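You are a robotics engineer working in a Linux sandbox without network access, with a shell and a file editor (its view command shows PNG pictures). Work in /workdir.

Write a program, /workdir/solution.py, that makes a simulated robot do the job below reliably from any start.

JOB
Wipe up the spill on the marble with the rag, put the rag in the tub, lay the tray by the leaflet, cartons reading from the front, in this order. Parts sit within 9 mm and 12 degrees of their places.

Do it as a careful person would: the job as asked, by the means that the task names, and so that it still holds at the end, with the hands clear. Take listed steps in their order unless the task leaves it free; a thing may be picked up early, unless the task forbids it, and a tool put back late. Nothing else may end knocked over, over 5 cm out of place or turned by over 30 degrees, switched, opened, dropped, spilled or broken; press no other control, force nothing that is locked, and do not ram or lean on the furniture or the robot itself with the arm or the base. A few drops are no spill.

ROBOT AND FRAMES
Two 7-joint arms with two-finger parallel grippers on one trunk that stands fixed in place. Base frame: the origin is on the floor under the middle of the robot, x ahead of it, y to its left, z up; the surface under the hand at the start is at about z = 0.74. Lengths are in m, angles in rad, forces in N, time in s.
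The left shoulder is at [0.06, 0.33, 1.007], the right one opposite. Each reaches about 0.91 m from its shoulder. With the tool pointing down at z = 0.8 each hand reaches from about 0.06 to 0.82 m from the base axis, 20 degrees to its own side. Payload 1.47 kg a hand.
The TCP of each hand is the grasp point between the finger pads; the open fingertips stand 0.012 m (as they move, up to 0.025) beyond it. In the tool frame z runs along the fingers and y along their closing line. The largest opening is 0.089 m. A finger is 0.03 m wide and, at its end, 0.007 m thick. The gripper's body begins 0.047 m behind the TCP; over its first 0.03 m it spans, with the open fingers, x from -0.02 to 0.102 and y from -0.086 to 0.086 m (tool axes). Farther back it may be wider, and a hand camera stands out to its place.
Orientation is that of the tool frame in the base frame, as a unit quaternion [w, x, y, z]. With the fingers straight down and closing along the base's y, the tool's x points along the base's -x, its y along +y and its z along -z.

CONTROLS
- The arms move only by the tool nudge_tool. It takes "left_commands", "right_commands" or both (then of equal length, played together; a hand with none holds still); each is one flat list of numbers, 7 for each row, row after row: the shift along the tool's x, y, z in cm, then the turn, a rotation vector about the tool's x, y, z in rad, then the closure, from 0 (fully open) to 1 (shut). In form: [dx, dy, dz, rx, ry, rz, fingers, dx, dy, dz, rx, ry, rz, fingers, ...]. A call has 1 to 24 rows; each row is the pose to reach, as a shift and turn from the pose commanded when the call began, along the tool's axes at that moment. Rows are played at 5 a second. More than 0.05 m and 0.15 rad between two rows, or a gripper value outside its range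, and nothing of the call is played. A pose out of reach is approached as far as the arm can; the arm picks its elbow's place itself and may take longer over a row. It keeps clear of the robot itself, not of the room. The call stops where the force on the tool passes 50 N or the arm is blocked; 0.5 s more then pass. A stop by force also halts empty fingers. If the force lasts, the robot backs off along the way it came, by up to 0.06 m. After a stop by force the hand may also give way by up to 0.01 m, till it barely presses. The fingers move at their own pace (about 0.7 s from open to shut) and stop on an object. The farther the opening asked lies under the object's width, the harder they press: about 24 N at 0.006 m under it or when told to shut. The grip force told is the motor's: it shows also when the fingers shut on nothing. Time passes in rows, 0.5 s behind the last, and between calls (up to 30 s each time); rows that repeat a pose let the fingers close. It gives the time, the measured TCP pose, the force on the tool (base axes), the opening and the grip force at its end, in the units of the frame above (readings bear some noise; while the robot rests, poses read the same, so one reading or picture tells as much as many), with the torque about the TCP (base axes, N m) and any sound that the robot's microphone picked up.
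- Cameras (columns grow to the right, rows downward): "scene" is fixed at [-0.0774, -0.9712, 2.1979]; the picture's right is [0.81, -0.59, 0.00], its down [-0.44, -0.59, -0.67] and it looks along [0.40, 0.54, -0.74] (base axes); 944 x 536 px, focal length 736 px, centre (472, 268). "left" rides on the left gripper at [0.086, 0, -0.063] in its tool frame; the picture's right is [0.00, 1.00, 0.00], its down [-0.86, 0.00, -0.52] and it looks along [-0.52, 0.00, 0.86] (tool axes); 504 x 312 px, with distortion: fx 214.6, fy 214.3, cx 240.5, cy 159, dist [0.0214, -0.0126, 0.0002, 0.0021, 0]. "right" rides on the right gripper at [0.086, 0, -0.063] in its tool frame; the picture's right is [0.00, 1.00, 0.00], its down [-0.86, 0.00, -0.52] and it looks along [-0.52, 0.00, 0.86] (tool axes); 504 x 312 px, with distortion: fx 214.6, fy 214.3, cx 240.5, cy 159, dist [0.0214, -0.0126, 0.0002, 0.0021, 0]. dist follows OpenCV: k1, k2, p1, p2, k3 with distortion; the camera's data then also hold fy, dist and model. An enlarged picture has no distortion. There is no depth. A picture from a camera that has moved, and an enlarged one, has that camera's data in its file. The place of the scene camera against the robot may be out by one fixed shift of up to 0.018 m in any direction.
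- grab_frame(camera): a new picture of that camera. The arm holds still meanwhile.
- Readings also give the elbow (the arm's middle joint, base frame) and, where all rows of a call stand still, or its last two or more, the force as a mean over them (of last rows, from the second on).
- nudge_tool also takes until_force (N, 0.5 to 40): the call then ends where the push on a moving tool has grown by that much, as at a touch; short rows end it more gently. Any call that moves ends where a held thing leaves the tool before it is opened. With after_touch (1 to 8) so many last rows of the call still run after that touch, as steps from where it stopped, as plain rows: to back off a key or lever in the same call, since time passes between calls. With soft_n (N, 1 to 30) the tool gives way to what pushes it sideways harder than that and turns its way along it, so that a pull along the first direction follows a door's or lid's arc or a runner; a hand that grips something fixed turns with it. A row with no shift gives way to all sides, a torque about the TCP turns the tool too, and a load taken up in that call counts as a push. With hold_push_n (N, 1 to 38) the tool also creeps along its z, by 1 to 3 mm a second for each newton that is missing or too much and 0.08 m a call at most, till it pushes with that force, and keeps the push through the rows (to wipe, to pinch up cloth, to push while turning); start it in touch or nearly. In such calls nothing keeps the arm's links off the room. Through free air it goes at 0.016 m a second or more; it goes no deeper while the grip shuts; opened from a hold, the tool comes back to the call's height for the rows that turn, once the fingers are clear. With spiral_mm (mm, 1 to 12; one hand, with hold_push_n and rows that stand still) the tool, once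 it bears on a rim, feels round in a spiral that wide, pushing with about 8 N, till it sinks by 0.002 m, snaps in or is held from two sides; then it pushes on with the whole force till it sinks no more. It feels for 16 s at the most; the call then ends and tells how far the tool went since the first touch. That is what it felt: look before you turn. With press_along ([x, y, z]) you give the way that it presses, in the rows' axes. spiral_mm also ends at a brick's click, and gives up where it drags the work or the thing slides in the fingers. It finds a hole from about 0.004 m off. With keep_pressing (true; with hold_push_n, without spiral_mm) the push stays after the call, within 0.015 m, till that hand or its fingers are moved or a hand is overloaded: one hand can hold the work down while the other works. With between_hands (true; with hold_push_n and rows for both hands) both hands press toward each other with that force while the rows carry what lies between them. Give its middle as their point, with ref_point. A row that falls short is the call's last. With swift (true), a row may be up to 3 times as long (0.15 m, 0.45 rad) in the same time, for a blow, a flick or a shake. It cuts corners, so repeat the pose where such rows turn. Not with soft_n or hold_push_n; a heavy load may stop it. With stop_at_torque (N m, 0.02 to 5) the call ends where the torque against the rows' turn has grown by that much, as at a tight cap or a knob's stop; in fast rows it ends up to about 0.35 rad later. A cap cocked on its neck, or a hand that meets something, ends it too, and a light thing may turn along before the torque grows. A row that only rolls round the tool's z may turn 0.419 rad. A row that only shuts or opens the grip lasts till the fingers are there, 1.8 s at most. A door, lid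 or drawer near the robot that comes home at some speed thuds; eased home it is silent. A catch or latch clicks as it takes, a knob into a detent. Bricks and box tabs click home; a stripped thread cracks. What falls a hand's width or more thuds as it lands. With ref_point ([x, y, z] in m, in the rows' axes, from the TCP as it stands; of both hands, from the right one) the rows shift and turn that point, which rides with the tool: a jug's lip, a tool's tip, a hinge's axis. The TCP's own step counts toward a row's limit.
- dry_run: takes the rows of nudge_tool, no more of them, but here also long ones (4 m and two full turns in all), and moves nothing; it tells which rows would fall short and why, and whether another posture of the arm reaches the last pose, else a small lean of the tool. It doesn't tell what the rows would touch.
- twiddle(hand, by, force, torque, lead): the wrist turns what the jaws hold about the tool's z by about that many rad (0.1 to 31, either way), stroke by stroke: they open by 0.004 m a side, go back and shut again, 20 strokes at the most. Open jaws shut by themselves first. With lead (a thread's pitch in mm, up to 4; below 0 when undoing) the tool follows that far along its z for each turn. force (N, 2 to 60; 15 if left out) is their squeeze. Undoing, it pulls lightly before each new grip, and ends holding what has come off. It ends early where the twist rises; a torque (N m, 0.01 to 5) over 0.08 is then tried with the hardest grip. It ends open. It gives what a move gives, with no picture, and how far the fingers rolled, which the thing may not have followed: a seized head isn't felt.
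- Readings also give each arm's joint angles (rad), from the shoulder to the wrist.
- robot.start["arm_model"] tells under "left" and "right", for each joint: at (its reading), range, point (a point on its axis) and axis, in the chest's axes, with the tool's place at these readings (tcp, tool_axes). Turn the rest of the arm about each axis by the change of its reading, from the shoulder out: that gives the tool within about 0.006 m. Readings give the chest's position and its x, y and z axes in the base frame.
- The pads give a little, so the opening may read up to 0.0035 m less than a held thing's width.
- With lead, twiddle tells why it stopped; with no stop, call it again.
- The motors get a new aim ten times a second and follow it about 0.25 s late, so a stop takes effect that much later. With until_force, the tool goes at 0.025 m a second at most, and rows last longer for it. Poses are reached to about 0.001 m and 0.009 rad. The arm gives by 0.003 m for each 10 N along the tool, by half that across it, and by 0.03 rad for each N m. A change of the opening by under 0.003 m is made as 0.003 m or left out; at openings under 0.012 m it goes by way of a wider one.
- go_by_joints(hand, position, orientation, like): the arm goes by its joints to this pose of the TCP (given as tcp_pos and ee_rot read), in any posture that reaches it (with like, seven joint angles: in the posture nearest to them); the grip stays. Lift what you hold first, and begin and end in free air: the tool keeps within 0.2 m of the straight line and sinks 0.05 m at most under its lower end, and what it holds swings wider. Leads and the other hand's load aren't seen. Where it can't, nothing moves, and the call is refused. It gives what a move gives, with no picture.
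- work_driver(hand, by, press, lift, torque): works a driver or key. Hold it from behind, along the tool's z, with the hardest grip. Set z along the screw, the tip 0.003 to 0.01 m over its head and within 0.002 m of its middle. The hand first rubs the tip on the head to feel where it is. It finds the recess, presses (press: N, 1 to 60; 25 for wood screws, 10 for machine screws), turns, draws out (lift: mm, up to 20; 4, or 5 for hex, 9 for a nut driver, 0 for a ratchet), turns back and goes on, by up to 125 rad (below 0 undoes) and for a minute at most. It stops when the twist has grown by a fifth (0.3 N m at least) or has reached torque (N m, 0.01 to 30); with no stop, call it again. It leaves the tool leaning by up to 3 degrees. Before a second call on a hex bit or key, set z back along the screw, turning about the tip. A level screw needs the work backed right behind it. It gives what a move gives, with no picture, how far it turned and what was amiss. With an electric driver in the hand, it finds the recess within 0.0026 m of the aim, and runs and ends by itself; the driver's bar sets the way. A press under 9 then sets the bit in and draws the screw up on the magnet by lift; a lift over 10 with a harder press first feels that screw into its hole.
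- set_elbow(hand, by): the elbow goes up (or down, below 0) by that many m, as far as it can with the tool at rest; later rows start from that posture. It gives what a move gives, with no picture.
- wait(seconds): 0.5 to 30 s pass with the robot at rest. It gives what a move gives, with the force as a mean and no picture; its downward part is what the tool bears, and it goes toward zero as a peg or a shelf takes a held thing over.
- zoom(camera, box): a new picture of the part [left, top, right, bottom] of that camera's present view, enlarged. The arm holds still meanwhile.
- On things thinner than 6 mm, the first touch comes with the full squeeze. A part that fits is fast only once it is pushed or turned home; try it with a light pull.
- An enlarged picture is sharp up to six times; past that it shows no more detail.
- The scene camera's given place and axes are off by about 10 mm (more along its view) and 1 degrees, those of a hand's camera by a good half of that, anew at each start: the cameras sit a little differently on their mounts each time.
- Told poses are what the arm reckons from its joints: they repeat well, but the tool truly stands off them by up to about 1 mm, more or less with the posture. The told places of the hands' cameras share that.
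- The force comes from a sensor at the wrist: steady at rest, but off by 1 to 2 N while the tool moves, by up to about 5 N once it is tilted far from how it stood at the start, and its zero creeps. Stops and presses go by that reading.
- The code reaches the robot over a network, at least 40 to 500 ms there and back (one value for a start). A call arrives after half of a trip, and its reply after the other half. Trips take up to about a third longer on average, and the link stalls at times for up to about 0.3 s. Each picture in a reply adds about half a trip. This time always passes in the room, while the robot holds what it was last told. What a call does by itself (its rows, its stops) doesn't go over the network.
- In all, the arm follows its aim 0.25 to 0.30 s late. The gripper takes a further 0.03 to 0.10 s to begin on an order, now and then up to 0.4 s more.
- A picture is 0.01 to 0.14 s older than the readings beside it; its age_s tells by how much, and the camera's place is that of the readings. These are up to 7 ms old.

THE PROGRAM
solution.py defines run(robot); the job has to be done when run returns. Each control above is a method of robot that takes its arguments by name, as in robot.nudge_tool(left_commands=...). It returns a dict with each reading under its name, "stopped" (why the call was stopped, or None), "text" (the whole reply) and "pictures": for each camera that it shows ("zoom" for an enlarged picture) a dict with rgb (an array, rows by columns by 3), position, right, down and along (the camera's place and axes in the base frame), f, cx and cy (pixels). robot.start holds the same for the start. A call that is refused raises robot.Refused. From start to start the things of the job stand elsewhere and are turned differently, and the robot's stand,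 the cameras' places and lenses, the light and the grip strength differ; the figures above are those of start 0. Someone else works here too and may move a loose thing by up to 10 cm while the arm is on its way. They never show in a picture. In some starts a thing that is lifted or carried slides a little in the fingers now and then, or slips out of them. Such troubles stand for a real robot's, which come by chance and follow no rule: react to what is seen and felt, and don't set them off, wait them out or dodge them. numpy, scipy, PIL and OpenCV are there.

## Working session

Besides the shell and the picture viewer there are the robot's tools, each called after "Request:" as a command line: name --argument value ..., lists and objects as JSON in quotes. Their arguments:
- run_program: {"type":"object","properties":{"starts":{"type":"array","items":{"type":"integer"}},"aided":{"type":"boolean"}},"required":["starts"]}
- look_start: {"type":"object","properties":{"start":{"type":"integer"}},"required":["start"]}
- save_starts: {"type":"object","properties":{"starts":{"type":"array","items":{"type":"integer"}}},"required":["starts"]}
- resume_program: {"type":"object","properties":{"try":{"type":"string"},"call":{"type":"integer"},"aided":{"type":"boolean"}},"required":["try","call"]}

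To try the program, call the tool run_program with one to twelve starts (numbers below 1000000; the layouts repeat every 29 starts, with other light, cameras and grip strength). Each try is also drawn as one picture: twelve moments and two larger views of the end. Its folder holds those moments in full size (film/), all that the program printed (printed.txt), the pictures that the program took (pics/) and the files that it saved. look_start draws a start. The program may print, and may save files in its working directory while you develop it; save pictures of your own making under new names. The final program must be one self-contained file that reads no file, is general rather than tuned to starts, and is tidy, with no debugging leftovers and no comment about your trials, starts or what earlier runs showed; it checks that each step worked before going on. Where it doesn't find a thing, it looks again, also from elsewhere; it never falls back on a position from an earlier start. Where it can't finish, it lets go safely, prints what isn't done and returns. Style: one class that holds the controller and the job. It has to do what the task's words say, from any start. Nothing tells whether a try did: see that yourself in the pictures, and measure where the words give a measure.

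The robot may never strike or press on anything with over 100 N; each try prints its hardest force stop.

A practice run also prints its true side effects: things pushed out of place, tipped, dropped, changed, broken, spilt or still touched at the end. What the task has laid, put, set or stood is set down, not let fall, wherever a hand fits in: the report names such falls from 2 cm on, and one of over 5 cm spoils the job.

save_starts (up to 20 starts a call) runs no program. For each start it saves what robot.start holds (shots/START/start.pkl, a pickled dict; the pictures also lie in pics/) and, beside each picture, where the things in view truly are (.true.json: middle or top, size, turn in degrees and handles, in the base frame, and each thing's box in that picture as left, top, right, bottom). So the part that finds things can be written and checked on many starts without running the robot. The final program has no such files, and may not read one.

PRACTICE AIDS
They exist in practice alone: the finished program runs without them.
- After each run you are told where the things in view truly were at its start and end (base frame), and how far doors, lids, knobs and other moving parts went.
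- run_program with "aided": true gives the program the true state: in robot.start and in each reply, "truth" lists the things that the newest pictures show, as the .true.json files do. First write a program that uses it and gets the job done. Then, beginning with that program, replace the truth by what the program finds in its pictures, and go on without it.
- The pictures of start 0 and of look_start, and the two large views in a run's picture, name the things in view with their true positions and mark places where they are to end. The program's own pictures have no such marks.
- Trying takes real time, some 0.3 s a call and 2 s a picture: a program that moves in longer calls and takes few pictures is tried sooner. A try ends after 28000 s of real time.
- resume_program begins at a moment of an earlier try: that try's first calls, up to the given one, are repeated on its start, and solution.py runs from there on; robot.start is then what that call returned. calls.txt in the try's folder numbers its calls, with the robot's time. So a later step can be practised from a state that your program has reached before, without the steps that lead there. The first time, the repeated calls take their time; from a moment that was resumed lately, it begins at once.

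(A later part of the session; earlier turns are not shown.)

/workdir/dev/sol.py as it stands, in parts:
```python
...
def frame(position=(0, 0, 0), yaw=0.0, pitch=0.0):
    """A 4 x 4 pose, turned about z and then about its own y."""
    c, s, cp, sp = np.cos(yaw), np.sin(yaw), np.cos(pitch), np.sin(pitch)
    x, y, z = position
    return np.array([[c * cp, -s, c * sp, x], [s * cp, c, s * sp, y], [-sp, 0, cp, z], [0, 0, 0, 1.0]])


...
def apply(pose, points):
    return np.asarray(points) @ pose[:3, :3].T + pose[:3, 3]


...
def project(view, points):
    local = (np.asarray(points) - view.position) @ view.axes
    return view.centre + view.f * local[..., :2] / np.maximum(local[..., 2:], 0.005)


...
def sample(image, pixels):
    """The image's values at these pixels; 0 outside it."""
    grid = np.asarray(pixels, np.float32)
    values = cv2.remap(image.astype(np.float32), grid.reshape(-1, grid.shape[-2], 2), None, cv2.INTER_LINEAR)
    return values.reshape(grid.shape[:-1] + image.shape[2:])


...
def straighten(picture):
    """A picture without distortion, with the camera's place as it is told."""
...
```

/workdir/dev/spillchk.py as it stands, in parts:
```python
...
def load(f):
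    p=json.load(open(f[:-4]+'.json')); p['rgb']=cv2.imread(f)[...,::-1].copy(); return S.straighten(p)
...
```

View /workdir/tmp/a.png

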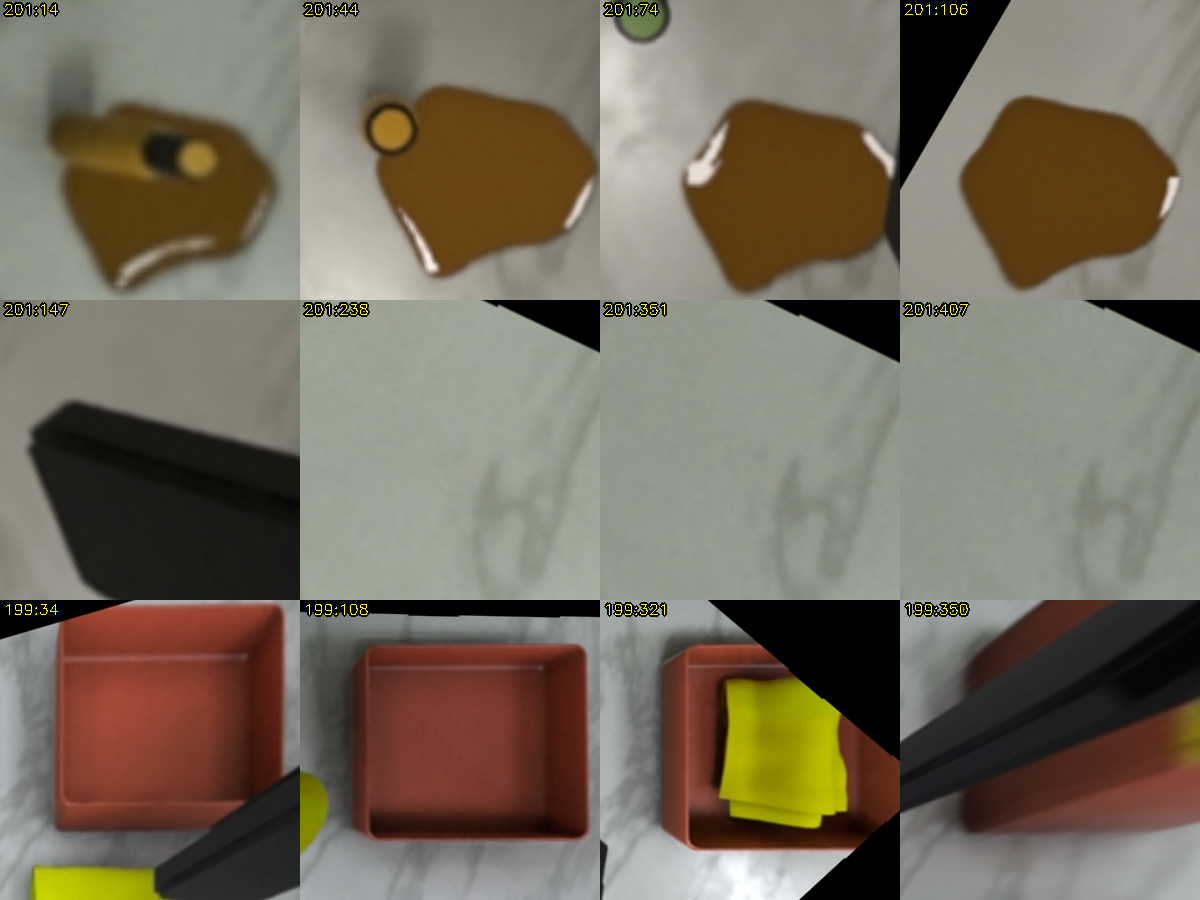

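```bash
cd /workdir && sed -n 860,1290p solution.py
```

```text
    def pose(self, hand):
        return unwound(hand, tool_pose(self.tool(hand)))

    def opening(self, hand):
        return self.state[hand + "_opening"]

    def play(self, hand, poses, closures=None, **options):
        """Runs the tool through the poses, a row each; gives the reason if it was stopped."""
        closures = closures or [self.closure[hand]] * len(poses)
        self.parked.discard(hand)
        for first in range(0, len(poses), 24):
            inverse, rows = np.linalg.inv(self.tool(hand)), []
            for pose, closure in zip(poses[first:first + 24], closures[first:]):
                change = inverse @ tool_frame(pose)
                rows += [*change[:3, 3] * 100, *Rotation.from_matrix(change[:3, :3]).as_rotvec(), closure]
            self.closure[hand] = rows[-1]
            stopped = self.call("nudge_tool", **{hand + "_commands": [float(x) for x in rows]}, **options)["stopped"]
            if self.held and (self.opening(self.held.hand) < self.held.least or "left the tool" in (stopped or "")):
                self.held.least = np.inf
                raise RuntimeError(f"the {self.held.name} slipped out of the hand")
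            if stopped:
                return stopped
        return None

    def glide(self, hand, corners, step=0.04, turn=0.11, **options):
        """Goes straight from corner to corner, easing into each; gives the reason if it was stopped."""
        poses = [self.pose(hand)]
        for corner in corners:
            corner = unwound(hand, corner)
            if abs(corner - poses[-1]).max() > 2e-4:
                leg = between(poses[-1], corner, step, turn)
                poses += [(poses[-1] + leg[0]) / 2] + leg[:-1] + [0.8 * corner + 0.2 * ([poses[-1]] + leg)[-2], corner]
        while len(poses) > 1:
            stopped = self.play(hand, poses[1:23], **options)
            if stopped:
                return stopped
            if len(poses) > 23 and self.miss(hand, poses[22]) > 0.008:
                return "out of reach"
            poses = poses[22:]
        return None

    def miss(self, hand, pose):
        """How far the tool is from a pose; a turn counts by what it does 0.1 m away."""
        change = np.linalg.inv(self.tool(hand)) @ tool_frame(pose)
        return max(np.linalg.norm(change[:3, 3]), 0.1 * Rotation.from_matrix(change[:3, :3]).magnitude())

    def swing(self, hand, pose):
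        """Goes to a pose high over the table by the joints, into the posture with the elbow up; False if refused."""
        like = [-SIDE[hand] * bearing(hand, pose), 0.2, 0, 1.8, 0, 1.1, SIDE[hand] * sway(hand, pose)]
        turn = np.roll(Rotation.from_matrix(tool_frame(pose)[:3, :3]).as_quat(), 1)
        self.parked.discard(hand)
        try:
            self.call("go_by_joints", hand=hand, position=pose[:3].tolist(), orientation=turn.tolist(),
                      like=[float(q) for q in like])
        except self.robot.Refused:
            return False
        return self.miss(hand, pose) < 0.005

    def station(self, hand, pose):
        """Goes to a pose high over the table."""
        if not self.swing(hand, pose):
            self.glide(hand, [pose])

    def park(self, hand):
        if hand not in self.parked:
            self.travel(hand, np.array([0.38, 0.48 * SIDE[hand], 1.06, PI, 0.0]), alone=False)
            self.parked.add(hand)

    def obstacles(self, *left_out):
        return {name: pose for name, pose in self.things.items()
                if name not in left_out and not (self.held and name == self.held.name)}

    def hand_points(self, hand):
        """Points on the hand and on what it holds, in the tool frame."""
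        points = gripper_points(self.opening(hand))
        if self.held and self.held.hand == hand:
            points = np.r_[points, self.held.points]
        return points

    def untwist(self, hand):
        """Brings an empty hand up in front of the robot, and its arm into the usual posture."""
        home, here = np.array([0.42, 0.25 * SIDE[hand], 1.05, PI, 0.0]), self.pose(hand)
        self.glide(hand, find_route(hand, here, home, self.hand_points(hand), self.obstacles())
                   or [raised(here, max(0.0, 0.95 - here[2]))])
        self.station(hand, home)

    def travel(self, hand, goal, alone=True):
        """Takes the tool to a pose, clear of all things and with the other arm out of the way."""
        if alone:
            self.park("left" if hand == "right" else "right")
        for attempt in range(3):
            joints = self.state[hand + "_joint angles"]
            route = find_route(hand, self.pose(hand), goal, self.hand_points(hand), self.obstacles())
            if not self.held and (route is None or attempt == 2 or abs(joints[2]) > 1.3 or abs(joints[4]) > 2.7):
                self.untwist(hand)
                route = find_route(hand, self.pose(hand), goal, self.hand_points(hand), self.obstacles())
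            if route is None:
                break
            stopped = self.glide(hand, route, step=0.03 if self.held else 0.04)
            if not stopped and 0.0015 < self.miss(hand, goal) < 0.02:
                self.glide(hand, [goal])
            if self.miss(hand, goal) < 0.004:
                return
        raise RuntimeError(f"the {hand} hand found no way to {np.round(goal[:3], 2)}")

    def jaws(self, hand, opening):
        self.play(hand, [self.pose(hand)], [float(np.clip(1 - opening / WIDEST, 0, 1))])

    def lower(self, hand, pose, force=3.0, step=0.003):
        """Goes gently to a pose below the tool; True if something was touched on the way."""
        return bool(self.play(hand, between(self.pose(hand), unwound(hand, pose), step), until_force=force))

    def rise(self, hand, by):
        return self.glide(hand, [raised(self.pose(hand), by)], step=0.025)

    def release(self):
        """Opens the hand and lifts it off what it held."""
        held, self.held = self.held, None
        thing = self.tool(held.hand) @ held.pose
        self.things[held.name] = thing if held.name in PLACES else resting(held.name, thing[:2, 3], yaw_of(thing))
        self.jaws(held.hand, held.width + {"rag": 0.04, "tray": 0.011}.get(held.name, 0.005))
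        self.rise(held.hand, 0.09)

    def let_go(self):
        """Sets what is in the hand down where it was taken, else right here; what has slipped out counts as missed."""
        held = self.held
        for back in (True, False):
            if held and held.name != "tray" and self.opening(held.hand) >= held.least:
                try:
                    if back:
                        self.travel(held.hand, raised(held.origin, held.lift))
                    self.lower(held.hand, raised(self.pose(held.hand), TABLE + 0.015 - self.pose(held.hand)[2]))
                    break
                except RuntimeError as trouble:
                    print(trouble)
        if held:
            self.release()
            self.things[held.name] = resting(held.name, self.things[held.name][:2, 3], yaw_of(self.things[held.name]))
            self.missed.add(held.name)

    # ---- seeing

    def develop(self, hand, picture):
        """Makes a view of a picture: the camera's mount corrected, the fingers masked out, the colours added."""
        view = remount(straighten(picture), self.mount[hand])
        view.hand = hand
        margin = max(2, round(view.f / 100))
        for piece in finger_blocks(self.opening(hand)):
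            view.valid &= ~morph(painted(view, apply(self.tool(hand), piece)), cv2.MORPH_DILATE, margin)
        if self.held and self.held.name == "rag":
            cloth = colour_mask(add_colours(view, self.white[hand]), "rag", 2)
            view.valid &= ~morph(cloth, cv2.MORPH_DILATE, margin + 2)
        return add_colours(view, self.white[hand]) if hand in self.white else view

    def snap(self, hand):
        return self.develop(hand, self.call("grab_frame", camera=hand)["pictures"][hand])

    def zoom(self, view, points):
        """An enlarged view round these points, by the camera that took the view and has not moved since."""
        pixels, size = project(view, points), np.array(view.rgb.shape[1::-1])
        part = max((np.ptp(pixels, axis=0) * 1.35 + 16) / size)
        if part > 0.8:
            return view
        box = size * max(part, 0.25)
        corner = np.clip((pixels.min(0) + pixels.max(0) - box) / 2, 0, size - box)
        reply = self.call("zoom", camera=view.hand, box=[int(v) for v in (*corner, *corner + box)])
        return self.develop(view.hand, reply["pictures"]["zoom"])

    def within(self, name, xy, margin=0.0):
        """Whether a spot lies within the footprint of a thing."""
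        if name not in self.things:
            return False
        x, y, _ = apply(np.linalg.inv(self.things[name]), (xy[0], xy[1], self.things[name][2, 3]))
        return footprint_distance(KIND[name], x, y) < margin

    def floor_at(self, xy):
        return TABLE + TRAY_FLOOR * (self.within("tray", xy) or self.within("tub", xy))

    def on_table(self, view, point):
        """False for a point off the working part of the table, or one that is only a picture on the leaflet."""
        if "leaflet" in self.things:
            line = np.linspace(view.position, point, 60)
            if distance("leaflet", self.things["leaflet"], line).min() < -0.005:
                return False
        return 0.28 < point[0] < 1.05 and -0.65 < point[1] < 0.8

    def propped(self, view, name, pose):
        """Fits a part anew if it can't lie flat where it is seen, as on a rim; gives the sightings that come of it."""
        things = {other: known for other, known in self.obstacles(name).items() if other not in self.missed}
        rest = settled(name, pose, things, view.position)
        if abs(rest[2, 3] - pose[2, 3]) < 0.002:
            return []
        rest, agreement = refit(view, name, settled(name, refit(view, name, rest)[0], things, view.position))
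        return [(rest, agreement + (0.04 if rest[2, 3] < pose[2, 3] + 0.012 else 0.08))]

    def sightings(self, view, name, least):
        """The poses in which a view may show a thing, as (pose, agreement), best first."""
        found = []
        if KIND[name] in LOGO and name in self.things and share_seen(view, extent(name, self.things[name])) > 0.5:
            found.append(sight_carton(view, name, self.things[name]))
        for level in range(3):
            for pose, agreement in SIGHT[KIND[name]](view, name, level, self.floor_at):
                on_tub = KIND[name] in LOGO and self.within("tub", pose[:2, 3], 0.01)
                if self.on_table(view, pose[:3, 3]) and not on_tub:
                    found.append((pose, agreement))
            if any(agreement > 0.93 for _, agreement in found):
                break
        for pose, agreement in distinct(found, 0.002)[:4]:
            if name in PLACES and agreement > 0.2:
                found += self.propped(view, name, pose)
        return distinct([sighting for sighting in found if sighting[1] > least], 0.03)

    def locate(self, view, name):
        """Measures a thing in an enlarged part of the view and notes its pose; False if it isn't plain to see."""
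        guesses = [pose for pose, _ in self.sightings(view, name, 0.45)[:2]]
        known = self.things.get(name)
        if known is not None and name not in self.missed and all(gap(known, guess) > 0.02 for guess in guesses):
            guesses.append(known)
        for guess in guesses:
            if share_seen(view, extent(name, guess)) < 0.75:
                continue
            close = self.zoom(view, extent(name, guess))
            for pose, _ in self.sightings(close, name, 0.7 if KIND[name] in LOGO else 0.84):
                if share_seen(close, extent(name, pose)) < (0.75 if name in ("tray", "tub") else 0.9):
                    continue
                if KIND[name] in LOGO:
                    pose = read_print(close, name, pose)
                elif name == "tray":
                    ahead = FRONT if known is None else yaw_of(known)
                    pose = resting(name, pose[:2, 3], ahead + wrap(yaw_of(pose) - ahead, PI))
                if pose is not None:
                    self.things[name] = pose
                    self.missed.discard(name)
                    return True
        return False

    def backing(self, view, name):
        """The part of a thing that shows its colour, as far as it is in view and not under the rag."""
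        area = painted(view, apply(self.things[name], HULL[KIND[name]])) & view.valid
        if name != "rag":
            area &= ~colour_mask(view, "rag")
        return colour_mask(view, name, 2)[area].mean() if area.sum() > 20 else 1.0

    def refresh(self, view, *left_out):
        """Notices the things in a view that are no longer where they were."""
        for name, known in self.obstacles("leaflet", *left_out).items():
            slack = {"rag": 0.025}.get(name, 0.008) + 0.015 * np.linalg.norm(known[:3, 3] - view.position)
            seen = [pose for pose, _ in self.sightings(view, name, 0.8) if share_seen(view, extent(name, pose)) > 0.85]
            if seen and all(gap(pose, known) > slack for pose in seen) and self.locate(view, name):
                continue
            if not seen and share_seen(view, extent(name, known)) > 0.9 and self.backing(view, name) < 0.05:
                self.missed.add(name)

    def views_of(self, target, reach, hand=None):
        """Takes a hand's camera to one place after another from which it sees a point; yields the views."""
        hands = [self.held.hand] if self.held else [hand] if hand else sorted(
            SIDE, key=lambda h: np.linalg.norm(target - SHOULDER[h]) + 0.15 * (h in self.parked))
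        for hand in hands:
            for pose in viewpoints(hand, np.asarray(target), reach, 0.6 if self.held else 0.0):
                tools = frames([pose])
                points = carried(tools, self.hand_points(hand))
                if (np.isfinite(strain(hand, tools)[0]) and points[..., 2].min() > TABLE + 0.075
                        and clearance(points, self.obstacles())[0] > 0.025):
                    self.travel(hand, pose)
                    if not self.held and self.opening(hand) < 0.08:
                        self.jaws(hand, WIDEST)
                    yield self.snap(hand)

    def look_at(self, name, hand=None, tries=4):
        """Looks for a thing where it was last seen, from several sides if need be; gives the view that showed it."""
        reach = 0.36 if self.held else {"tray": 0.32, "tub": 0.3, "long": 0.27, "rag": 0.27}.get(KIND[name], 0.24)
        for view in itertools.islice(self.views_of(self.things[name][:3, 3], reach, hand), tries):
            self.refresh(view, name)
            if self.locate(view, name):
                return view
        return None

    def find(self, name, hand=None):
        """Measures a thing anew, searching the whole table if it has to; gives the view that showed it."""
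        view = self.look_at(name, hand) if name in self.things else None
        if view:
            return view
        for y, x in itertools.product((0.1, 0.4, -0.25), (0.5, 0.72)):
            for view in itertools.islice(self.views_of(np.array([x, y, TABLE]), 0.42), 2):
                if self.locate(view, name):
                    return self.look_at(name, hand) or view
        raise RuntimeError(f"the {name} is nowhere to be seen")

    def find_missed(self):
        for name in sorted(self.missed):
            if name in self.missed:
                self.find(name)

    def survey(self):
        """Sets up both hands' cameras on the marble and finds all things."""
        self.station("right", np.array([0.38, -0.48, 1.06, PI, 0.0]))
        self.parked.add("right")
        views = []
        for hand, y in (("left", 0.25), ("right", -0.2)):
            self.park("left" if hand == "right" else "right")
            views += self.set_up_camera(hand, y)
            if "leaflet" not in self.things:
                self.look_for_leaflet(views, hand, y)
            for name in KIND:
                if name not in self.things and name != "leaflet":
                    self.locate(views[-1], name)
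        for view in views:
            self.bare |= sample(morph(view.valid & (view.saturation < 0.08) & (view.shade > 0.6), cv2.MORPH_ERODE, 3),
                                project(view, self.spots)) > 0.9
        for name in KIND.keys() - self.things.keys():
            hints = [(agreement * share_seen(view, extent(name, pose)), pose)
                     for view in views for pose, agreement in self.sightings(view, name, 0.3)]
            if hints:
                self.things[name] = max(hints, key=lambda hint: hint[0])[1]
            self.missed.add(name)
        self.find_missed()
        self.spill = max((self.wet_points(view, 0.4, largest=True) for view in views), key=len)

    def view_from(self, hand, camera, yaw, lean):
        pose = np.array([0, 0, 0, yaw, lean], float)
        pose[:3] = camera - apply(tool_frame(pose), CAMERA)
        self.station(hand, pose)
        return self.snap(hand)

    def set_up_camera(self, hand, y):
        """Learns how a hand's camera sits and how it shows colours; gives the views that it took for that."""
        views = []
        for stations in (((0.45, 0, 1.06, 0.5), (0.46, -0.1, 1.1, 1), (0.46, 0.12, 1.1, 1), (0.45, 0, 1.06, 1.5)),
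                         ((0.42, 0.08, 1.04, 1.25), (0.42, -0.08, 1.04, 0.75))):
            views += [self.view_from(hand, (x, y + dy, z), turn * PI, 0.3) for x, dy, z, turn in stations]
            views.append(self.view_from(hand, (0.7, y, 1.2), PI, 0.55))
            white = marble_colour(views)
            mount, left_over = calibrate([add_colours(view, white) for view in views], (0.5, y))
            if left_over < 0.0006:
                self.mount[hand], self.white[hand] = mount, white
                return [remount(view, mount) for view in views]
        raise RuntimeError(f"the {hand} camera's pictures of the marble do not agree")

    def look_for_leaflet(self, views, hand, y):
        for shift in (-0.2, 0.15, None):
            pose = find_leaflet(views[-1:])
            if pose is not None:
                self.things["leaflet"] = pose
                return
            if shift is None:
                raise RuntimeError("the leaflet is nowhere to be seen")
            views.append(self.view_from(hand, (0.62, y + shift, 1.2), PI, 0.8))

    def wet_points(self, view, saturation, largest=False):
        """Points of the marble, 4 mm apart, that a view shows in the spill's colour."""
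        hue, spread, _ = COLOUR["spill"]
        mask = view.valid & (abs(wrap(view.hue - hue, 360)) < spread + 4) & (view.saturation > saturation)
        for name, pose in self.obstacles("leaflet").items():
            mask &= ~morph(painted(view, extent(name, pose)), cv2.MORPH_DILATE, 1 + int(4 * millimetre(view, pose)))
        found = []
        for blob in blobs(morph(mask, cv2.MORPH_OPEN, 1), 12):
            points = np.unique(np.round(unproject(view, pixels_of(filled(blob)), TABLE) / 0.004), axis=0) * 0.004
            if self.on_table(view, points.mean(0)) and np.ptp(points, axis=0).max() < 0.25:
                found.append(points)
        if largest:
            found = sorted(found, key=len)[-1:]
        return np.concatenate(found + [np.zeros((0, 3))])

    # ---- moving things

    def plan(self, name, start, goals, things):
        """The best hand and grip to take a thing from start to one of the goals; None if there is none."""
        best = None
        for hand in SIDE:
            taking, picks = grip_costs(hand, name, start, things)
            taking += [np.inf if grip.steep and not lying(start) else grip.cost + 0.5 * (hand in self.parked)
                       for grip in GRIPS[KIND[name]]]
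            for goal in goals if np.isfinite(taking).any() else ():
                leaving, places = grip_costs(hand, name, goal, things)
                k = (taking + leaving).argmin()
                if taking[k] + leaving[k] < (best.cost if best else np.inf):
                    best = SimpleNamespace(cost=taking[k] + leaving[k], hand=hand, grip=GRIPS[KIND[name]][k],
                                           pick=picks[k], place=places[k], goal=goal)
        return best

    def free_spots(self, name, keep_out):
        """Spots of dry marble with room for a thing and the fingers, away from the points in keep_out."""
        room = np.full(len(self.spots), 0.15)
        for other, pose in self.obstacles(name).items():
            x, y, _ = apply(np.linalg.inv(frame(pose[:3, 3], yaw_of(pose))), self.spots).T
            room = np.minimum(room, footprint_distance(KIND[other], x, y) - 0.03 * (other == "leaflet" or lying(pose)))
        for point in np.r_[keep_out, self.spill[::5]]:
            room = np.minimum(room, np.linalg.norm(self.spots[:, :2] - point[:2], axis=1))
        room -= np.linalg.norm(SIZE[KIND[name]][:2]) / 2
        free = self.bare & (room > 0.025)
        return self.spots[free], room[free]

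    def plan_aside(self, name, goal, keep_out):
        """A plan that sets a thing on a free spot, if it can be on one from where it then gets to its goal."""
        start, things = self.things[name], self.obstacles(name)
        spots, room = self.free_spots(name, keep_out)
        apart = np.linalg.norm(spots[:, None, :2] - np.array([start[:2, 3], goal[:2, 3], (0.45, 0.05)]), axis=2)
        costs = apart @ (1, 1, 2) - 5 * np.minimum(room, 0.06)
        tried, plans = [], []
        for spot in spots[np.argsort(costs)]:
            if len(tried) < 8 and all(np.linalg.norm(spot - other) > 0.06 for other in tried):
                tried.append(spot)
                yaws = (0,) if KIND[name] == "bottle" else np.arange(8) * PI / 4
                stops = [(resting(name, spot, yaw), 0) for yaw in yaws]
                if lying(start):
                    stops += [(frame((*spot[:2], TABLE + 0.0115), yaw, PI / 2), 20) for yaw in np.arange(4) * PI / 2]
                for stop, extra in stops:
                    first = self.plan(name, start, [stop], things)
                    if first and lying(stop):
                        second = self.plan(name, stop, [resting(name, spot)], things)
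                    else:
                        second = first and self.plan(name, stop, [goal], things)
                    if first:
                        plans.append((first.cost + extra + (second.cost if second else 30) + 0.3 * len(tried), first))
                if plans and min(cost for cost, _ in plans) < 8:
                    break
        return min(plans, key=lambda plan: plan[0])[1] if plans else None

    def approachable(self, name, pose, *gone):
        """Whether a hand can get its fingers round a part in this pose, once the things named are gone."""
        things = self.obstacles(name, *gone)
        return any(np.isfinite(grip_costs(hand, name, pose, things)[0]).any() for hand in SIDE)

    def in_the_way(self, name, goal):
        """A loose part that lies on a thing's goal, or keeps the fingers from the thing or the goal."""
        others = [other for other in self.obstacles(name) if other in PLACES]

        def room(other, pose):
            return distance(other, self.things[other], rim_points(name, pose, 0.004)).min()
```

```bash
cd /workdir && sed -n 1290,1700p solution.py
```

```text
        for other in others:
            if room(other, goal) < 0.003 or gap(goal, self.things[other]) < 0.02:
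                return other
        for pose in (self.things[name], goal):
            if not self.approachable(name, pose):
                near = sorted(others, key=lambda other: room(other, pose))
                return next((other for other in near[:4] if self.approachable(name, pose, other)), near[0])
        return None

    def plan_drag(self, name):
        """How to draw a part into the open with the fingertips on its top: (hand, tool pose, shift), or None."""
        pose, things = self.things[name], self.obstacles(name)
        top = (*pose[:2, 3], extent(name, pose)[:, 2].max())
        for reach, angle in block((0.015, 0.03, 0.05), yaw_of(pose) + np.arange(8) * PI / 4):
            track = np.linspace((0, 0, 0), (reach * np.cos(angle), reach * np.sin(angle), 0), 6)[:, None]
            room = clearance(rim_points(name, pose, 0.004) + track, things)
            if room.min() < min(room[0] - 0.001, 0.003) or not self.approachable(name, frame(track[-1, 0]) @ pose):
                continue
            for lean, hand, yaw in itertools.product((0, 0.25, 0.45, 0.65), SIDE, PI + np.array([0, 0.8, -0.8])):
                tool = frame(top, yaw, PI + lean) @ frame((0.015 * (lean > 0), 0, -tip_length(0)))
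                tools = np.array([frame(shift) @ tool for shift in (*track[:, 0], (0, 0, 0.09))])
                if strain(hand, tools).max() < 1 and clearance(carried(tools, gripper_points(0)), things).min() > 0.004:
                    return hand, tool_pose(tool), np.r_[track[-1, 0], 0, 0]
        return None

    def drag_free(self, name):
        """Draws a part that lies wedged in to where it can be gripped; False if there is no need or no way."""
        pose = self.things[name]
        level = lying(pose) if KIND[name] == "bottle" else flat(name, pose)
        plan = level and not self.approachable(name, pose) and self.plan_drag(name)
        if not plan:
            return False
        hand, press, shift = plan
        self.travel(hand, raised(press, 0.09))
        if self.still_there(hand, name) is not None:
            self.jaws(hand, 0.0)
            self.glide(hand, [raised(press, 0.012)], step=0.02)
            if self.lower(hand, raised(press, -0.006), step=0.0015):
                press = raised(self.pose(hand), -0.001)
                self.play(hand, [press] + between(press, press + shift, 0.004))
            self.rise(hand, 0.09)
        self.look_over([name])
        self.unmoved = name if gap(self.things[name], pose) < 0.004 else None
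        return True

    def still_there(self, hand, name):
        """Looks from close by whether a thing is where it was seen; gives its pose as now measured, else None."""
        view, known = self.snap(hand), self.things[name]
        if name in PLACES:
            pose, agreement = refit(view, name, known)
            if agreement > 0.72 and gap(pose, known) < 0.006 and abs(wrap(yaw_of(pose) - yaw_of(known))) < 0.1:
                return pose
        if (name not in PLACES or name == self.unmoved) and self.backing(view, name) > 0.3:
            return known
        return None

    def pick(self, name, plan):
        """Takes a thing as planned; False if it isn't there or isn't caught."""
        hand, grip, known = plan.hand, plan.grip, self.things[name]
        self.travel(hand, raised(plan.pick, 0.09))
        now = self.still_there(hand, name)
        if now is None:
            return False
        grasp = plan.pick + np.r_[(now - known)[:2, 3] * 0.6 * flat(name, known), 0, 0, 0]
        sides, things = np.arange(0.0025, 0.0086, 0.0005), self.obstacles(name)
        room = [clearance(carried(frames([grasp]), gripper_points(grip.width + 2 * side)), things)[0] + 0.002
                for side in sides]
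        self.jaws(hand, grip.width + 2 * sides[np.argmax(np.minimum(sides, room))])
        top = extent(name, known)[:, 2].max() + tip_length(grip.width) + 0.015 * np.sin(abs(grasp[4])) + 0.006
        self.glide(hand, [raised(grasp, top - grasp[2])], step=0.02)
        if self.still_there(hand, name) is not None:
            self.lower(hand, grasp, force=4, step=0.004)
            if self.miss(hand, grasp) < 0.005:
                self.jaws(hand, max(0.0, grip.width - 0.008))
                if abs(self.opening(hand) - grip.width + 0.001) < 0.004:
                    inside, slide = np.linalg.inv(grip.tool), SLIDE[KIND[name]]
                    points = np.r_[rim_points(name, inside), rim_points(name, inside @ frame((0, 0, 0.01 - slide)))]
                    self.held = SimpleNamespace(hand=hand, name=name, width=grip.width, least=grip.width - 0.0065,
                                                pose=inside, origin=grasp, lift=max(0.034, slide + 0.004), points=points)
                    return True
                self.jaws(hand, max(self.opening(hand), grip.width) + 0.006)
        self.rise(hand, 0.09)
        return False

    def put(self, plan):
        """Carries the part in the hand to the plan's goal and sets it down there."""
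        hand, place, slide = plan.hand, plan.place, SLIDE[KIND[self.held.name]]
        self.rise(hand, self.held.lift)
        self.travel(hand, raised(place, self.held.lift))
        self.glide(hand, [raised(place, max(0.024, slide + 0.004))], step=0.02)
        if not self.lower(hand, raised(place, 0.004), step=0.004):
            self.lower(hand, raised(place, -0.008), step=0.0015)
        if self.pose(hand)[2] > place[2] + slide and self.within("tray", plan.goal[:2, 3]):
            self.rise(hand, 0.02)
            raise RuntimeError(f"the {self.held.name} met something above its place")
        self.release()

    def look_over(self, names):
        """Measures these parts; those on the tray together with it, from one place as far as it can."""
        on_tray = [name for name in names if self.within("tray", self.things[name][:2, 3], 0.03)]
        view = self.find("tray") if on_tray else None
        for name in [name for name in names if not (name in on_tray and self.locate(view, name))]:
            self.find(name)

    def carry_out(self, name, plan):
        """Moves a part as planned and sees where it ends, and after a mishap also how things lie on the tray."""
        before, names = self.things[name], [name]
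        try:
            if self.pick(name, plan):
                self.put(plan)
        except RuntimeError as trouble:
            print(trouble)
            self.let_go()
            laid = [other for other in PLACES if other != name and self.within("tray", self.things[other][:2, 3])]
            names = laid + names
        self.look_over(names)
        self.unmoved = name if gap(self.things[name], before) < 0.004 else None

    def place_of(self, name):
        tray = self.things["tray"]
        return resting(name, apply(tray, (*PLACES[name], 0)), yaw_of(tray), TABLE + TRAY_FLOOR)

    def sits(self, name, shift, turn):
        pose, place = self.things[name], self.place_of(name)
        straight = KIND[name] == "bottle" or abs(wrap(yaw_of(pose) - yaw_of(place))) < np.radians(turn)
        return name not in self.missed and gap(pose, place) < shift and straight and flat(name, pose)

    def set_aside(self, name, keep_out):
        """Moves a part to a free spot, away from the points in keep_out."""
        self.find(name)
        for _ in range(5):
            if self.drag_free(name):
                continue
            plan = self.plan_aside(name, self.place_of(name), keep_out)
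            if plan is None:
                break
            self.carry_out(name, plan)
            if gap(self.things[name], plan.goal) < 0.015:
                return
        raise RuntimeError(f"the {name} could not be moved out of the way")

    def lay(self, name):
        """Brings a part to its place on the tray."""
        self.find_missed()
        self.look_over([name])
        for attempt in range(10):
            if self.sits(name, *((0.004, 4) if attempt < 4 else (0.007, 9))):
                return
            self.find_missed()
            if attempt % 3 < 2 and self.drag_free(name):
                continue
            goal = self.place_of(name)
            blocker = self.in_the_way(name, goal)
            if blocker:
                self.set_aside(blocker, np.r_[rim_points(name, goal), rim_points(name, self.things[name])])
                self.look_over([name])
                continue
            plan = self.plan(name, self.things[name], [goal], self.obstacles(name))
            if plan is None or not flat(name, self.things[name]):
                plan = self.plan_aside(name, goal, np.zeros((0, 3))) or plan
            if plan is None:
                break
            self.carry_out(name, plan)
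        raise RuntimeError(f"the {name} could not be brought to its place")

    # ---- the rag

    def plan_pinch(self, view):
        """The hand and the tool pose to pinch the rag: near its middle, with nothing else between the fingers."""
        rag, things = self.things["rag"], self.obstacles("rag")
        errands = np.r_[[rag[:3, 3], self.things["tub"][:3, 3]], self.spill]
        hand = min(SIDE, key=lambda h: np.linalg.norm(errands - SHOULDER[h], axis=1).max())
        swept = np.concatenate([gripper_points(opening) for opening in np.linspace(0, 0.075, 5)])
        bite = block((-0.012, 0.012), np.linspace(-0.03, 0.03, 7), (0.008,))
        cloth, yaw = colour_mask(view, "rag", 2), PI + wrap(yaw_of(rag), PI / 2)
        choices = block(*[np.arange(-4, 5) * 0.01] * 2, np.arange(-6, 7) * PI / 12, (0, 0.25, 0.5))
        costs = 40 * np.hypot(*choices.T[:2]) + abs(wrap(choices[:, 2], PI / 2)) + abs(choices[:, 2:]) @ (0.1, 3)
        for dx, dy, turn, lean in choices[np.argsort(costs)]:
            pose = np.array([rag[0, 3] + dx, rag[1, 3] + dy, TABLE + 0.02, yaw + turn, lean])
            tools = frames([pose, raised(pose, 0.12)])
            on_rag = sample(cloth, project(view, apply(tools[0], bite))).mean() > 0.7
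            if on_rag and np.isfinite(strain(hand, tools)).all() and clearance(apply(tools[0], swept), things) > 0.006:
                return hand, pose
        raise RuntimeError("the rag lies where the fingers can't get at it")

    def take_rag(self):
        """Pinches the rag up."""
        for attempt in range(6):
            view = self.find("rag")
            least = self.backing(view, "rag") * (0.75 if attempt < 3 else 0.4)
            hand, pose = self.plan_pinch(view)
            self.travel(hand, raised(pose, 0.1))
            self.jaws(hand, 0.075)
            if self.backing(self.snap(hand), "rag") < least:
                continue
            self.glide(hand, [raised(pose, 0.035)], step=0.02)
            if self.backing(self.snap(hand), "rag") < least:
                continue
            self.lower(hand, raised(pose, -0.008), force=4, step=0.004)
            self.play(hand, [self.pose(hand)] * 6, hold_push_n=6)
            self.play(hand, [self.pose(hand)] * 10, list(np.minimum(np.linspace(0.25, 1.35, 10), 1)), hold_push_n=6)
            self.rise(hand, 0.12)
            if self.opening(hand) > 0.002:
                hanging = block(np.linspace(-0.07, 0.07, 9), np.linspace(-0.055, 0.055, 7), (0.0, 0.04, 0.08))
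                self.held = SimpleNamespace(hand=hand, name="rag", width=0.02, least=0.002, pose=np.eye(4), origin=pose,
                                            lift=0.12, points=hanging)
                return
        raise RuntimeError("the rag could not be picked up")

    def look_at_spill(self, saturation):
        """Measures what there is of the spill; the view must show all of where it was."""
        middle = (self.spill.min(0) + self.spill.max(0)) / 2
        area = middle + circle(np.linalg.norm(self.spill - middle, axis=1).max() + 0.025, 0)
        for view in self.views_of(middle, 0.36 if self.held else 0.28):
            if share_seen(view, area) > 0.98:
                self.refresh(view)
                points = self.wet_points(self.zoom(view, area), saturation)
                return points[np.linalg.norm(points - middle, axis=1) < 0.12]
        raise RuntimeError("the spill can't be seen from anywhere")

    def rub(self, points):
        """Wipes twice over these points, in lanes side by side, with the rag in the hand."""
        hand = self.held.hand
        low, high = points[:, 0].min(), points[:, 0].max()
        lanes = max(2, int(np.ceil((high - low) / 0.028)))
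        track = []
        for k, x in enumerate(low + (np.arange(lanes) + 0.5) * (high - low) / lanes):
            near = points[abs(points[:, 0] - x) < max(0.022, abs(points[:, 0] - x).min() + 0.001), 1]
            ys = np.arange(near.min() - 0.008, near.max() + 0.014, 0.012)
            poses = np.array([(x, y, TABLE + 0.03, PI, 0) for y in ys[::(-1) ** k]])
            room = clearance(carried(frames(poses), gripper_points(0.02)), self.obstacles())
            track += list(poses[room >= min(0.015, room.max())])
        self.travel(hand, raised(track[0], 0.1))
        self.glide(hand, [raised(track[0], 0.03)], step=0.02)
        self.lower(hand, raised(track[0], -0.005), force=4, step=0.004)
        track += track[::-1]
        track = [pose for a, b in zip(track, track[1:]) for pose in between(a, b, 0.015)]
        for first in range(0, len(track), 24):
            height = self.pose(hand)[2]
            self.play(hand, [raised(pose, height - pose[2]) for pose in track[first:first + 24]], hold_push_n=8)
        self.rise(hand, 0.1)

    def clear_for_wiping(self):
        """Moves the parts that the rag could brush against."""
        for _ in range(2 * len(PLACES)):
            self.find_missed()
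            zone = np.concatenate([self.spill[::3] + shift for shift in block((-0.04, 0.04), (-0.03, 0.03), (0,))])
            near = [name for name in PLACES if distance(name, self.things[name], zone).min() < 0.035]
            if not near:
                return
            self.set_aside(near[0], np.r_[zone[::4], self.tray_sweep()])

    def wipe(self):
        if not len(self.spill):
            raise RuntimeError("the spill is nowhere to be seen")
        self.clear_for_wiping()
        self.spill = wet = self.look_at_spill(0.25)
        for _ in range(7):
            try:
                if not self.held:
                    self.clear_for_wiping()
                    self.take_rag()
                self.rub(wet)
                wet = self.look_at_spill(0.13)
            except RuntimeError as trouble:
                print(trouble)
                self.let_go()
            if len(wet) < 3:
                self.spill = np.zeros((0, 3))
                return
        raise RuntimeError("the marble is still wet")

    def rag_in_tub(self):
        if not self.locate(self.find("tub"), "rag"):
            self.find("rag")
        return self.within("tub", self.things["rag"][:2, 3], -0.05)

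    def stow_rag(self):
        for _ in range(4):
            try:
                if not self.held:
                    self.take_rag()
                hand = self.held.hand
                self.find("tub", hand)
                middle, yaw = (*self.things["tub"][:2, 3], TABLE + 0.02), yaw_of(self.things["tub"])
                poses = [tool_pose(frame(middle, yaw + turn, PI + lean) @ frame((0, 0, -0.025)))
                         for lean, turn in itertools.product((0, 0.2, 0.4, 0.6), np.arange(4) * PI / 2)]
                costs = strain(hand, frames([raised(pose, 0.12) for pose in poses])) + [pose[4] for pose in poses]
                pose = poses[costs.argmin()]
                self.travel(hand, raised(pose, 0.11))
                self.glide(hand, [raised(pose, 0.03)], step=0.015)
                self.lower(hand, raised(pose, -0.015), step=0.004)
                self.release()
            except RuntimeError as trouble:
                print(trouble)
                self.let_go()
            if self.rag_in_tub():
                return
        raise RuntimeError("the rag could not be put in the tub")

    # ---- the tray

    def tray_skew(self):
        return wrap(yaw_of(self.things["tray"]) - FRONT, PI)

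    def tray_sweep(self):
        """Points round the room that the tray needs to be turned square, if it isn't."""
        if abs(self.tray_skew()) < SKEW:
            return np.zeros((0, 3))
        return self.things["tray"][:3, 3] + np.r_[circle(0.16, 0), circle(0.12, 0)]

    def plan_tray(self):
        """How to slide the tray square to the robot: the cheapest way, with the parts that must first be moved."""
        tray, things = self.things["tray"], self.obstacles("tray", "rag")
        feet = {name: rim_points(name, pose, 0.02) for name, pose in things.items()}
        start = np.array([*tray[:2, 3], yaw_of(tray)])

        def room(track, points):
            x, y = np.moveaxis(points[None, :, :2] - track[:, None, :2], -1, 0)
            c, s = np.cos(track[:, 2:]), np.sin(track[:, 2:])
            return footprint_distance("tray", c * x + s * y, c * y - s * x).min(1)

        ways = []
        turns = [turn for turn in -self.tray_skew() + np.array([0, PI, -PI]) if abs(turn) < 2.0]
        for dx, dy, turn, shift_first in block(*[np.arange(-6, 7) * 0.015] * 2, turns, (False, True)):
            end = start + (dx, dy, turn)
            corners = [start, start + (dx, dy, 0), end] if shift_first else [start, end]
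            track = np.concatenate([np.linspace(a, b, 14) for a, b in zip(corners, corners[1:])])
            if track[:, 0].min() < min(0.49, start[0]) or end[0] > 0.66:
                continue
            rooms = {name: room(track, points) for name, points in feet.items()}
            blockers = [name for name, r in rooms.items() if r.min() < min(0.008, r[0] - 0.001)]
            tight = sum(max(0.0, 0.025 - r[-1]) for name, r in rooms.items() if name not in blockers)
            if all(name in PLACES for name in blockers):
                remote = np.hypot(*end[:2] - (0.56, 0.1))
                cost = 5 * len(blockers) + 20 * np.hypot(dx, dy) + abs(turn) + 60 * tight + 8 * remote
                ways.append((cost, corners, track, blockers))
        for _, corners, track, blockers in sorted(ways, key=lambda way: way[0])[:40]:
            poses = np.array([resting("tray", step, step[2]) for step in track])
            others, best = self.obstacles("tray", *blockers), (np.inf,)
            for hand, grip in itertools.product(SIDE, GRIPS["tray"]):
                tools = poses @ grip.tool
                cost = grip.cost + max(strain(hand, tools).max(), strain(hand, frame((0, 0, 0.09)) @ tools).max())
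                if cost < best[0] and clearance(carried(tools, gripper_points(0.022)), others).min() > 0.003:
                    best = (cost, hand, grip)
            if len(best) > 1:
                return SimpleNamespace(hand=best[1], grip=best[2], pick=tool_pose(tray @ best[2].tool), track=poses,
                                       blockers=blockers)
        return None

    def square_tray(self):
        """Turns the tray, if need be, so that a long side faces the robot and is its front."""
        for _ in range(8):
            self.find_missed()
            self.find("tray")
            plan = self.plan_tray() if abs(self.tray_skew()) > SKEW else None
            if plan is None:
                break
            if plan.blockers:
                swept = np.concatenate([rim_points("tray", pose, 0.04) for pose in plan.track[::3]])
                self.set_aside(plan.blockers[0], swept)
            elif self.pick("tray", plan):
                self.slide_tray(plan)
        if abs(self.tray_skew()) > PI / 4:
            raise RuntimeError("the tray could not be turned to face the front")
        self.things["tray"] = resting("tray", self.things["tray"][:2, 3], FRONT + self.tray_skew())

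    def slide_tray(self, plan):
        poses = [self.pose(plan.hand)]
        for pose in plan.track:
            poses += between(poses[-1], unwound(plan.hand, tool_pose(pose @ plan.grip.tool)), 0.015, 0.08)
        try:
            self.play(plan.hand, poses[1:])
        except RuntimeError as trouble:
            print(trouble)
        self.release()

    def lay_tray(self):
        """Lays the parts in the leaflet's order, then looks the whole over and mends what is amiss."""
        self.square_tray()
        amiss = list(PLACES)
        for turn in range(4):
            for name in amiss:
                self.lay(name)
                print(f"the {name} is in its place")
            self.look_over(PLACES)
            amiss = [name for name in PLACES if not self.sits(name, *((0.005, 6) if turn == 0 else (0.007, 9)))]
            if not amiss:
                return
        raise RuntimeError("still out of place: " + ", ".join(amiss))

    def run(self):
        steps = [("finding the things", self.survey), ("wiping up the spill", self.wipe),
                 ("putting the rag in the tub", self.stow_rag), ("laying the tray", self.lay_tray)]
        try:
            while steps:
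                steps[0][1]()
                print("done:", steps.pop(0)[0])
        except Exception as trouble:
            print(f"stopped, because {trouble}; not done:", ", ".join(title for title, _ in steps))
        try:
            self.let_go()
            for hand in SIDE:
                self.park(hand)
        except Exception as trouble:
            print(f"the hands are not parked, because {trouble}")


def run(robot):
    TrayJob(robot).run()
```

View /workdir/runs/029_start196/film.png

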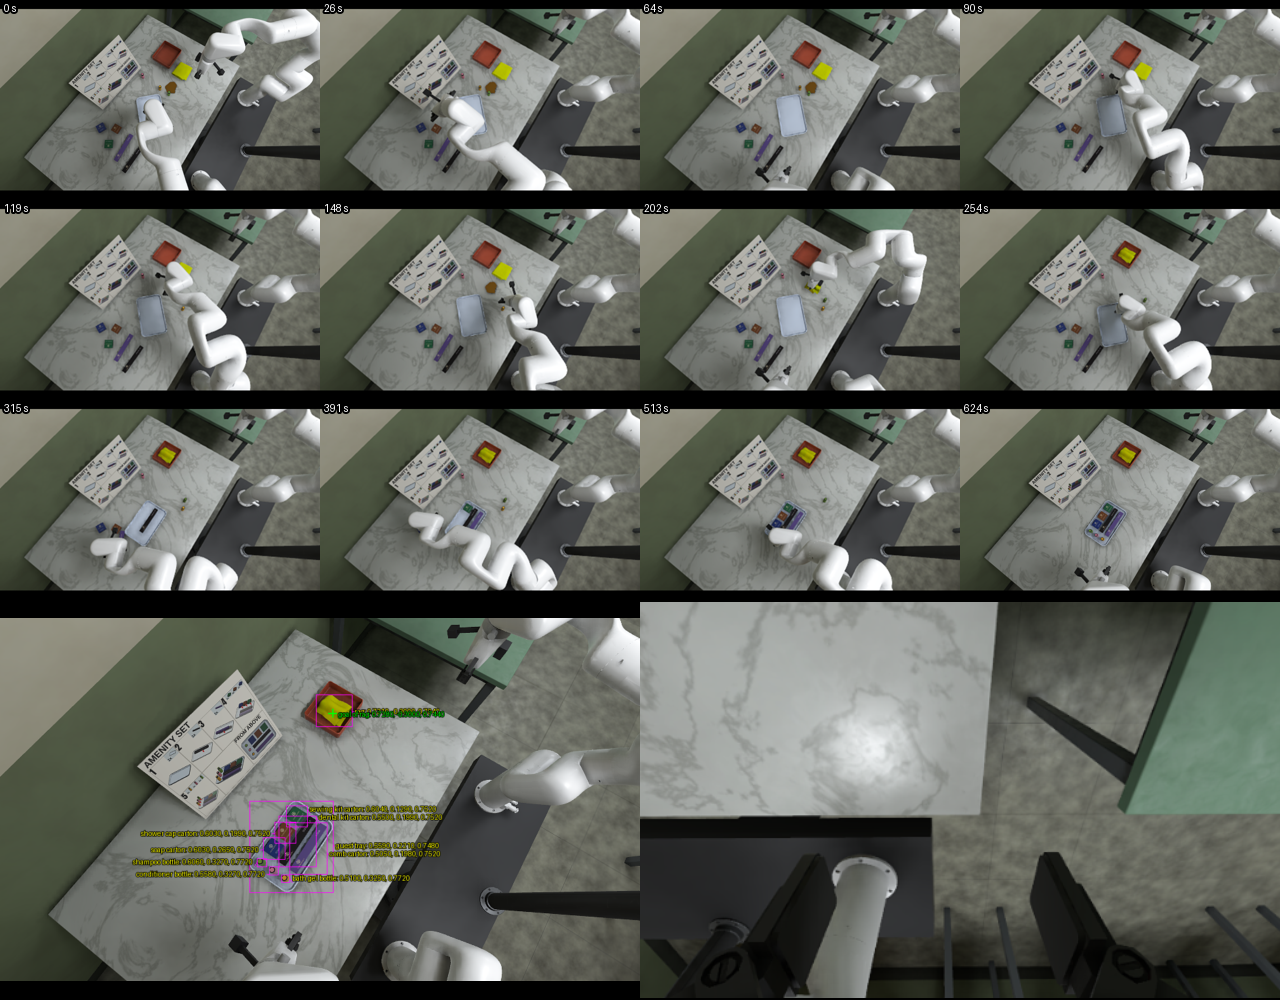

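```bash
cd /workdir && python3 - <<'EOF'
import json
for L in range(29):
    T=json.load(open(f'shots/{L}/pics/000_scene.true.json')); t=[t for t in T['things'] if 'tray' in t['name']]
    print(L,[(x['centre'],x['yaw']) for x in t])
EOF
ls pics | head -50
```

```text
0 [([0.599, 0.097, 0.748], -80.0)]
1 [([0.617, 0.202, 0.748], -87.0)]
2 [([0.599, 0.081, 0.748], -90.0)]
3 [([0.597, 0.093, 0.748], -83.0)]
4 [([0.612, 0.095, 0.748], -86.0)]
5 [([0.605, 0.102, 0.748], -84.0)]
6 [([0.596, 0.092, 0.748], -78.0)]
7 [([0.596, 0.087, 0.748], -87.0)]
8 [([0.56, 0.082, 0.748], 19.0)]
9 [([0.542, 0.134, 0.748], -2.0)]
10 [([0.636, 0.084, 0.748], -94.0)]
11 [([0.61, 0.058, 0.748], 51.0)]
12 [([0.636, 0.206, 0.748], 171.0)]
13 [([0.652, 0.119, 0.748], -99.0)]
14 [([0.663, 0.105, 0.748], 27.0)]
15 [([0.593, 0.138, 0.748], 158.0)]
16 [([0.599, 0.049, 0.748], -106.0)]
17 [([0.622, 0.094, 0.748], -77.0)]
18 [([0.635, 0.106, 0.748], 62.0)]
19 [([0.659, 0.159, 0.748], -97.0)]
20 [([0.633, 0.081, 0.748], -82.0)]
21 [([0.64, 0.095, 0.748], -82.0)]
22 [([0.559, 0.157, 0.748], 135.0)]
23 [([0.57, 0.121, 0.748], -88.0)]
24 [([0.611, 0.079, 0.748], 173.0)]
25 [([0.634, 0.126, 0.748], -87.0)]
26 [([0.603, 0.022, 0.748], -85.0)]
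27 [([0.601, 0.084, 0.748], -22.0)]
28 [([0.614, 0.075, 0.748], -100.0)]
```

```bash
cd /workdir && python3 - <<'EOF'
import sys,glob,json,cv2,numpy as np
sys.path.insert(0,'/workdir/dev')
import sol as S
def load(f):
    p=json.load(open(f[:-4]+'.json')); p['rgb']=cv2.imread(f)[...,::-1].copy(); return S.straighten(p)
def num(f): return int(f.split('/')[-1].split('_')[0])
out=[]
for s,(x,y,yaw) in ((196,(0.559,0.157,135)),(198,(0.611,0.079,173)),(203,(0.599,0.097,-80)),(205,(0.599,0.081,-90))):
    F=sorted([f for f in glob.glob(f'runs/029_start{s}/pics/*.png') if 'scene' not in f and 0<num(f)<160],key=num)
    P=S.frame((x,y,0.745),np.radians(yaw))
    G=S.apply(P,np.stack(np.broadcast_arrays(np.linspace(-.16,.16,600)[None,:],np.linspace(.107,-.107,400)[:,None],0.),-1))
    best=None
    for f in F:
        v=load(f); px=S.project(v,G)
        if S.sample(v.valid,px)[30:-30,30:-30].mean()>0.995:
            im=S.sample(v.rgb,px)
            sc=v.f/np.linalg.norm(v.position-P[:3,3])*((im.max(2)>50).mean()>0.99)
            if best is None or sc>best[0]: best=(sc,im,f)
    im=best[1].clip(0,255).astype(np.uint8)[...,::-1].copy(); cv2.putText(im,f'{s}:{num(best[2])}',(3,18),0,0.6,(0,0,255),2); out.append(im)
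cv2.imwrite('tmp/a.png',np.vstack([np.hstack(out[:2]),np.hstack(out[2:])]))
EOF
awk 'length>120{print FILENAME":"FNR": "$0}' src/*.py; cat mk.sh
```

```text
src/d_job.py:541:                                                 pose=inside, origin=grasp, lift=max(0.034, slide + 0.004), points=points)
#!/bin/sh
# ./mk.sh final | lay | wipe | all
cd /workdir; cat src/a_head.py src/b_see.py src/c_geom.py src/d_job.py > dev/sol.py
cp dev/sol.py solution.py
case "$1" in
 final) ;;
 lay) cat dev/spy.py >> solution.py; echo "WIPE, LAY, LIMIT = False, True, ${2:-650}" >> solution.py;;
 drop) cat dev/spy.py >> solution.py; echo "WIPE, LAY, LIMIT, DROP, SEED = False, True, ${2:-900}, 0.4, ${3:-0}" >> solution.py;;
 ragdrop) cat dev/spy.py >> solution.py; echo "WIPE, LAY, LIMIT, RAGDROP, SEED = True, False, ${2:-400}, 1, ${3:-0}" >> solution.py;;
 slide) cat dev/spy.py >> solution.py; echo "WIPE, LAY, LIMIT, SLID, SEED = False, True, ${2:-900}, 0.7, ${3:-0}" >> solution.py;;
 wedge) cat dev/spy.py >> solution.py; echo "WIPE, LAY, LIMIT, WEDGE, SEED = False, True, ${2:-900}, 1, ${3:-0}" >> solution.py;;
 wipe) cat dev/spy.py >> solution.py; echo "WIPE, LAY, LIMIT = True, False, ${2:-330}" >> solution.py;;
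 *) cat dev/spy.py >> solution.py; echo "WIPE, LAY, LIMIT = True, True, ${2:-1000}" >> solution.py;;
esac
python -c "import solution" && wc -l src/*.py | tr '\n' ' '
```

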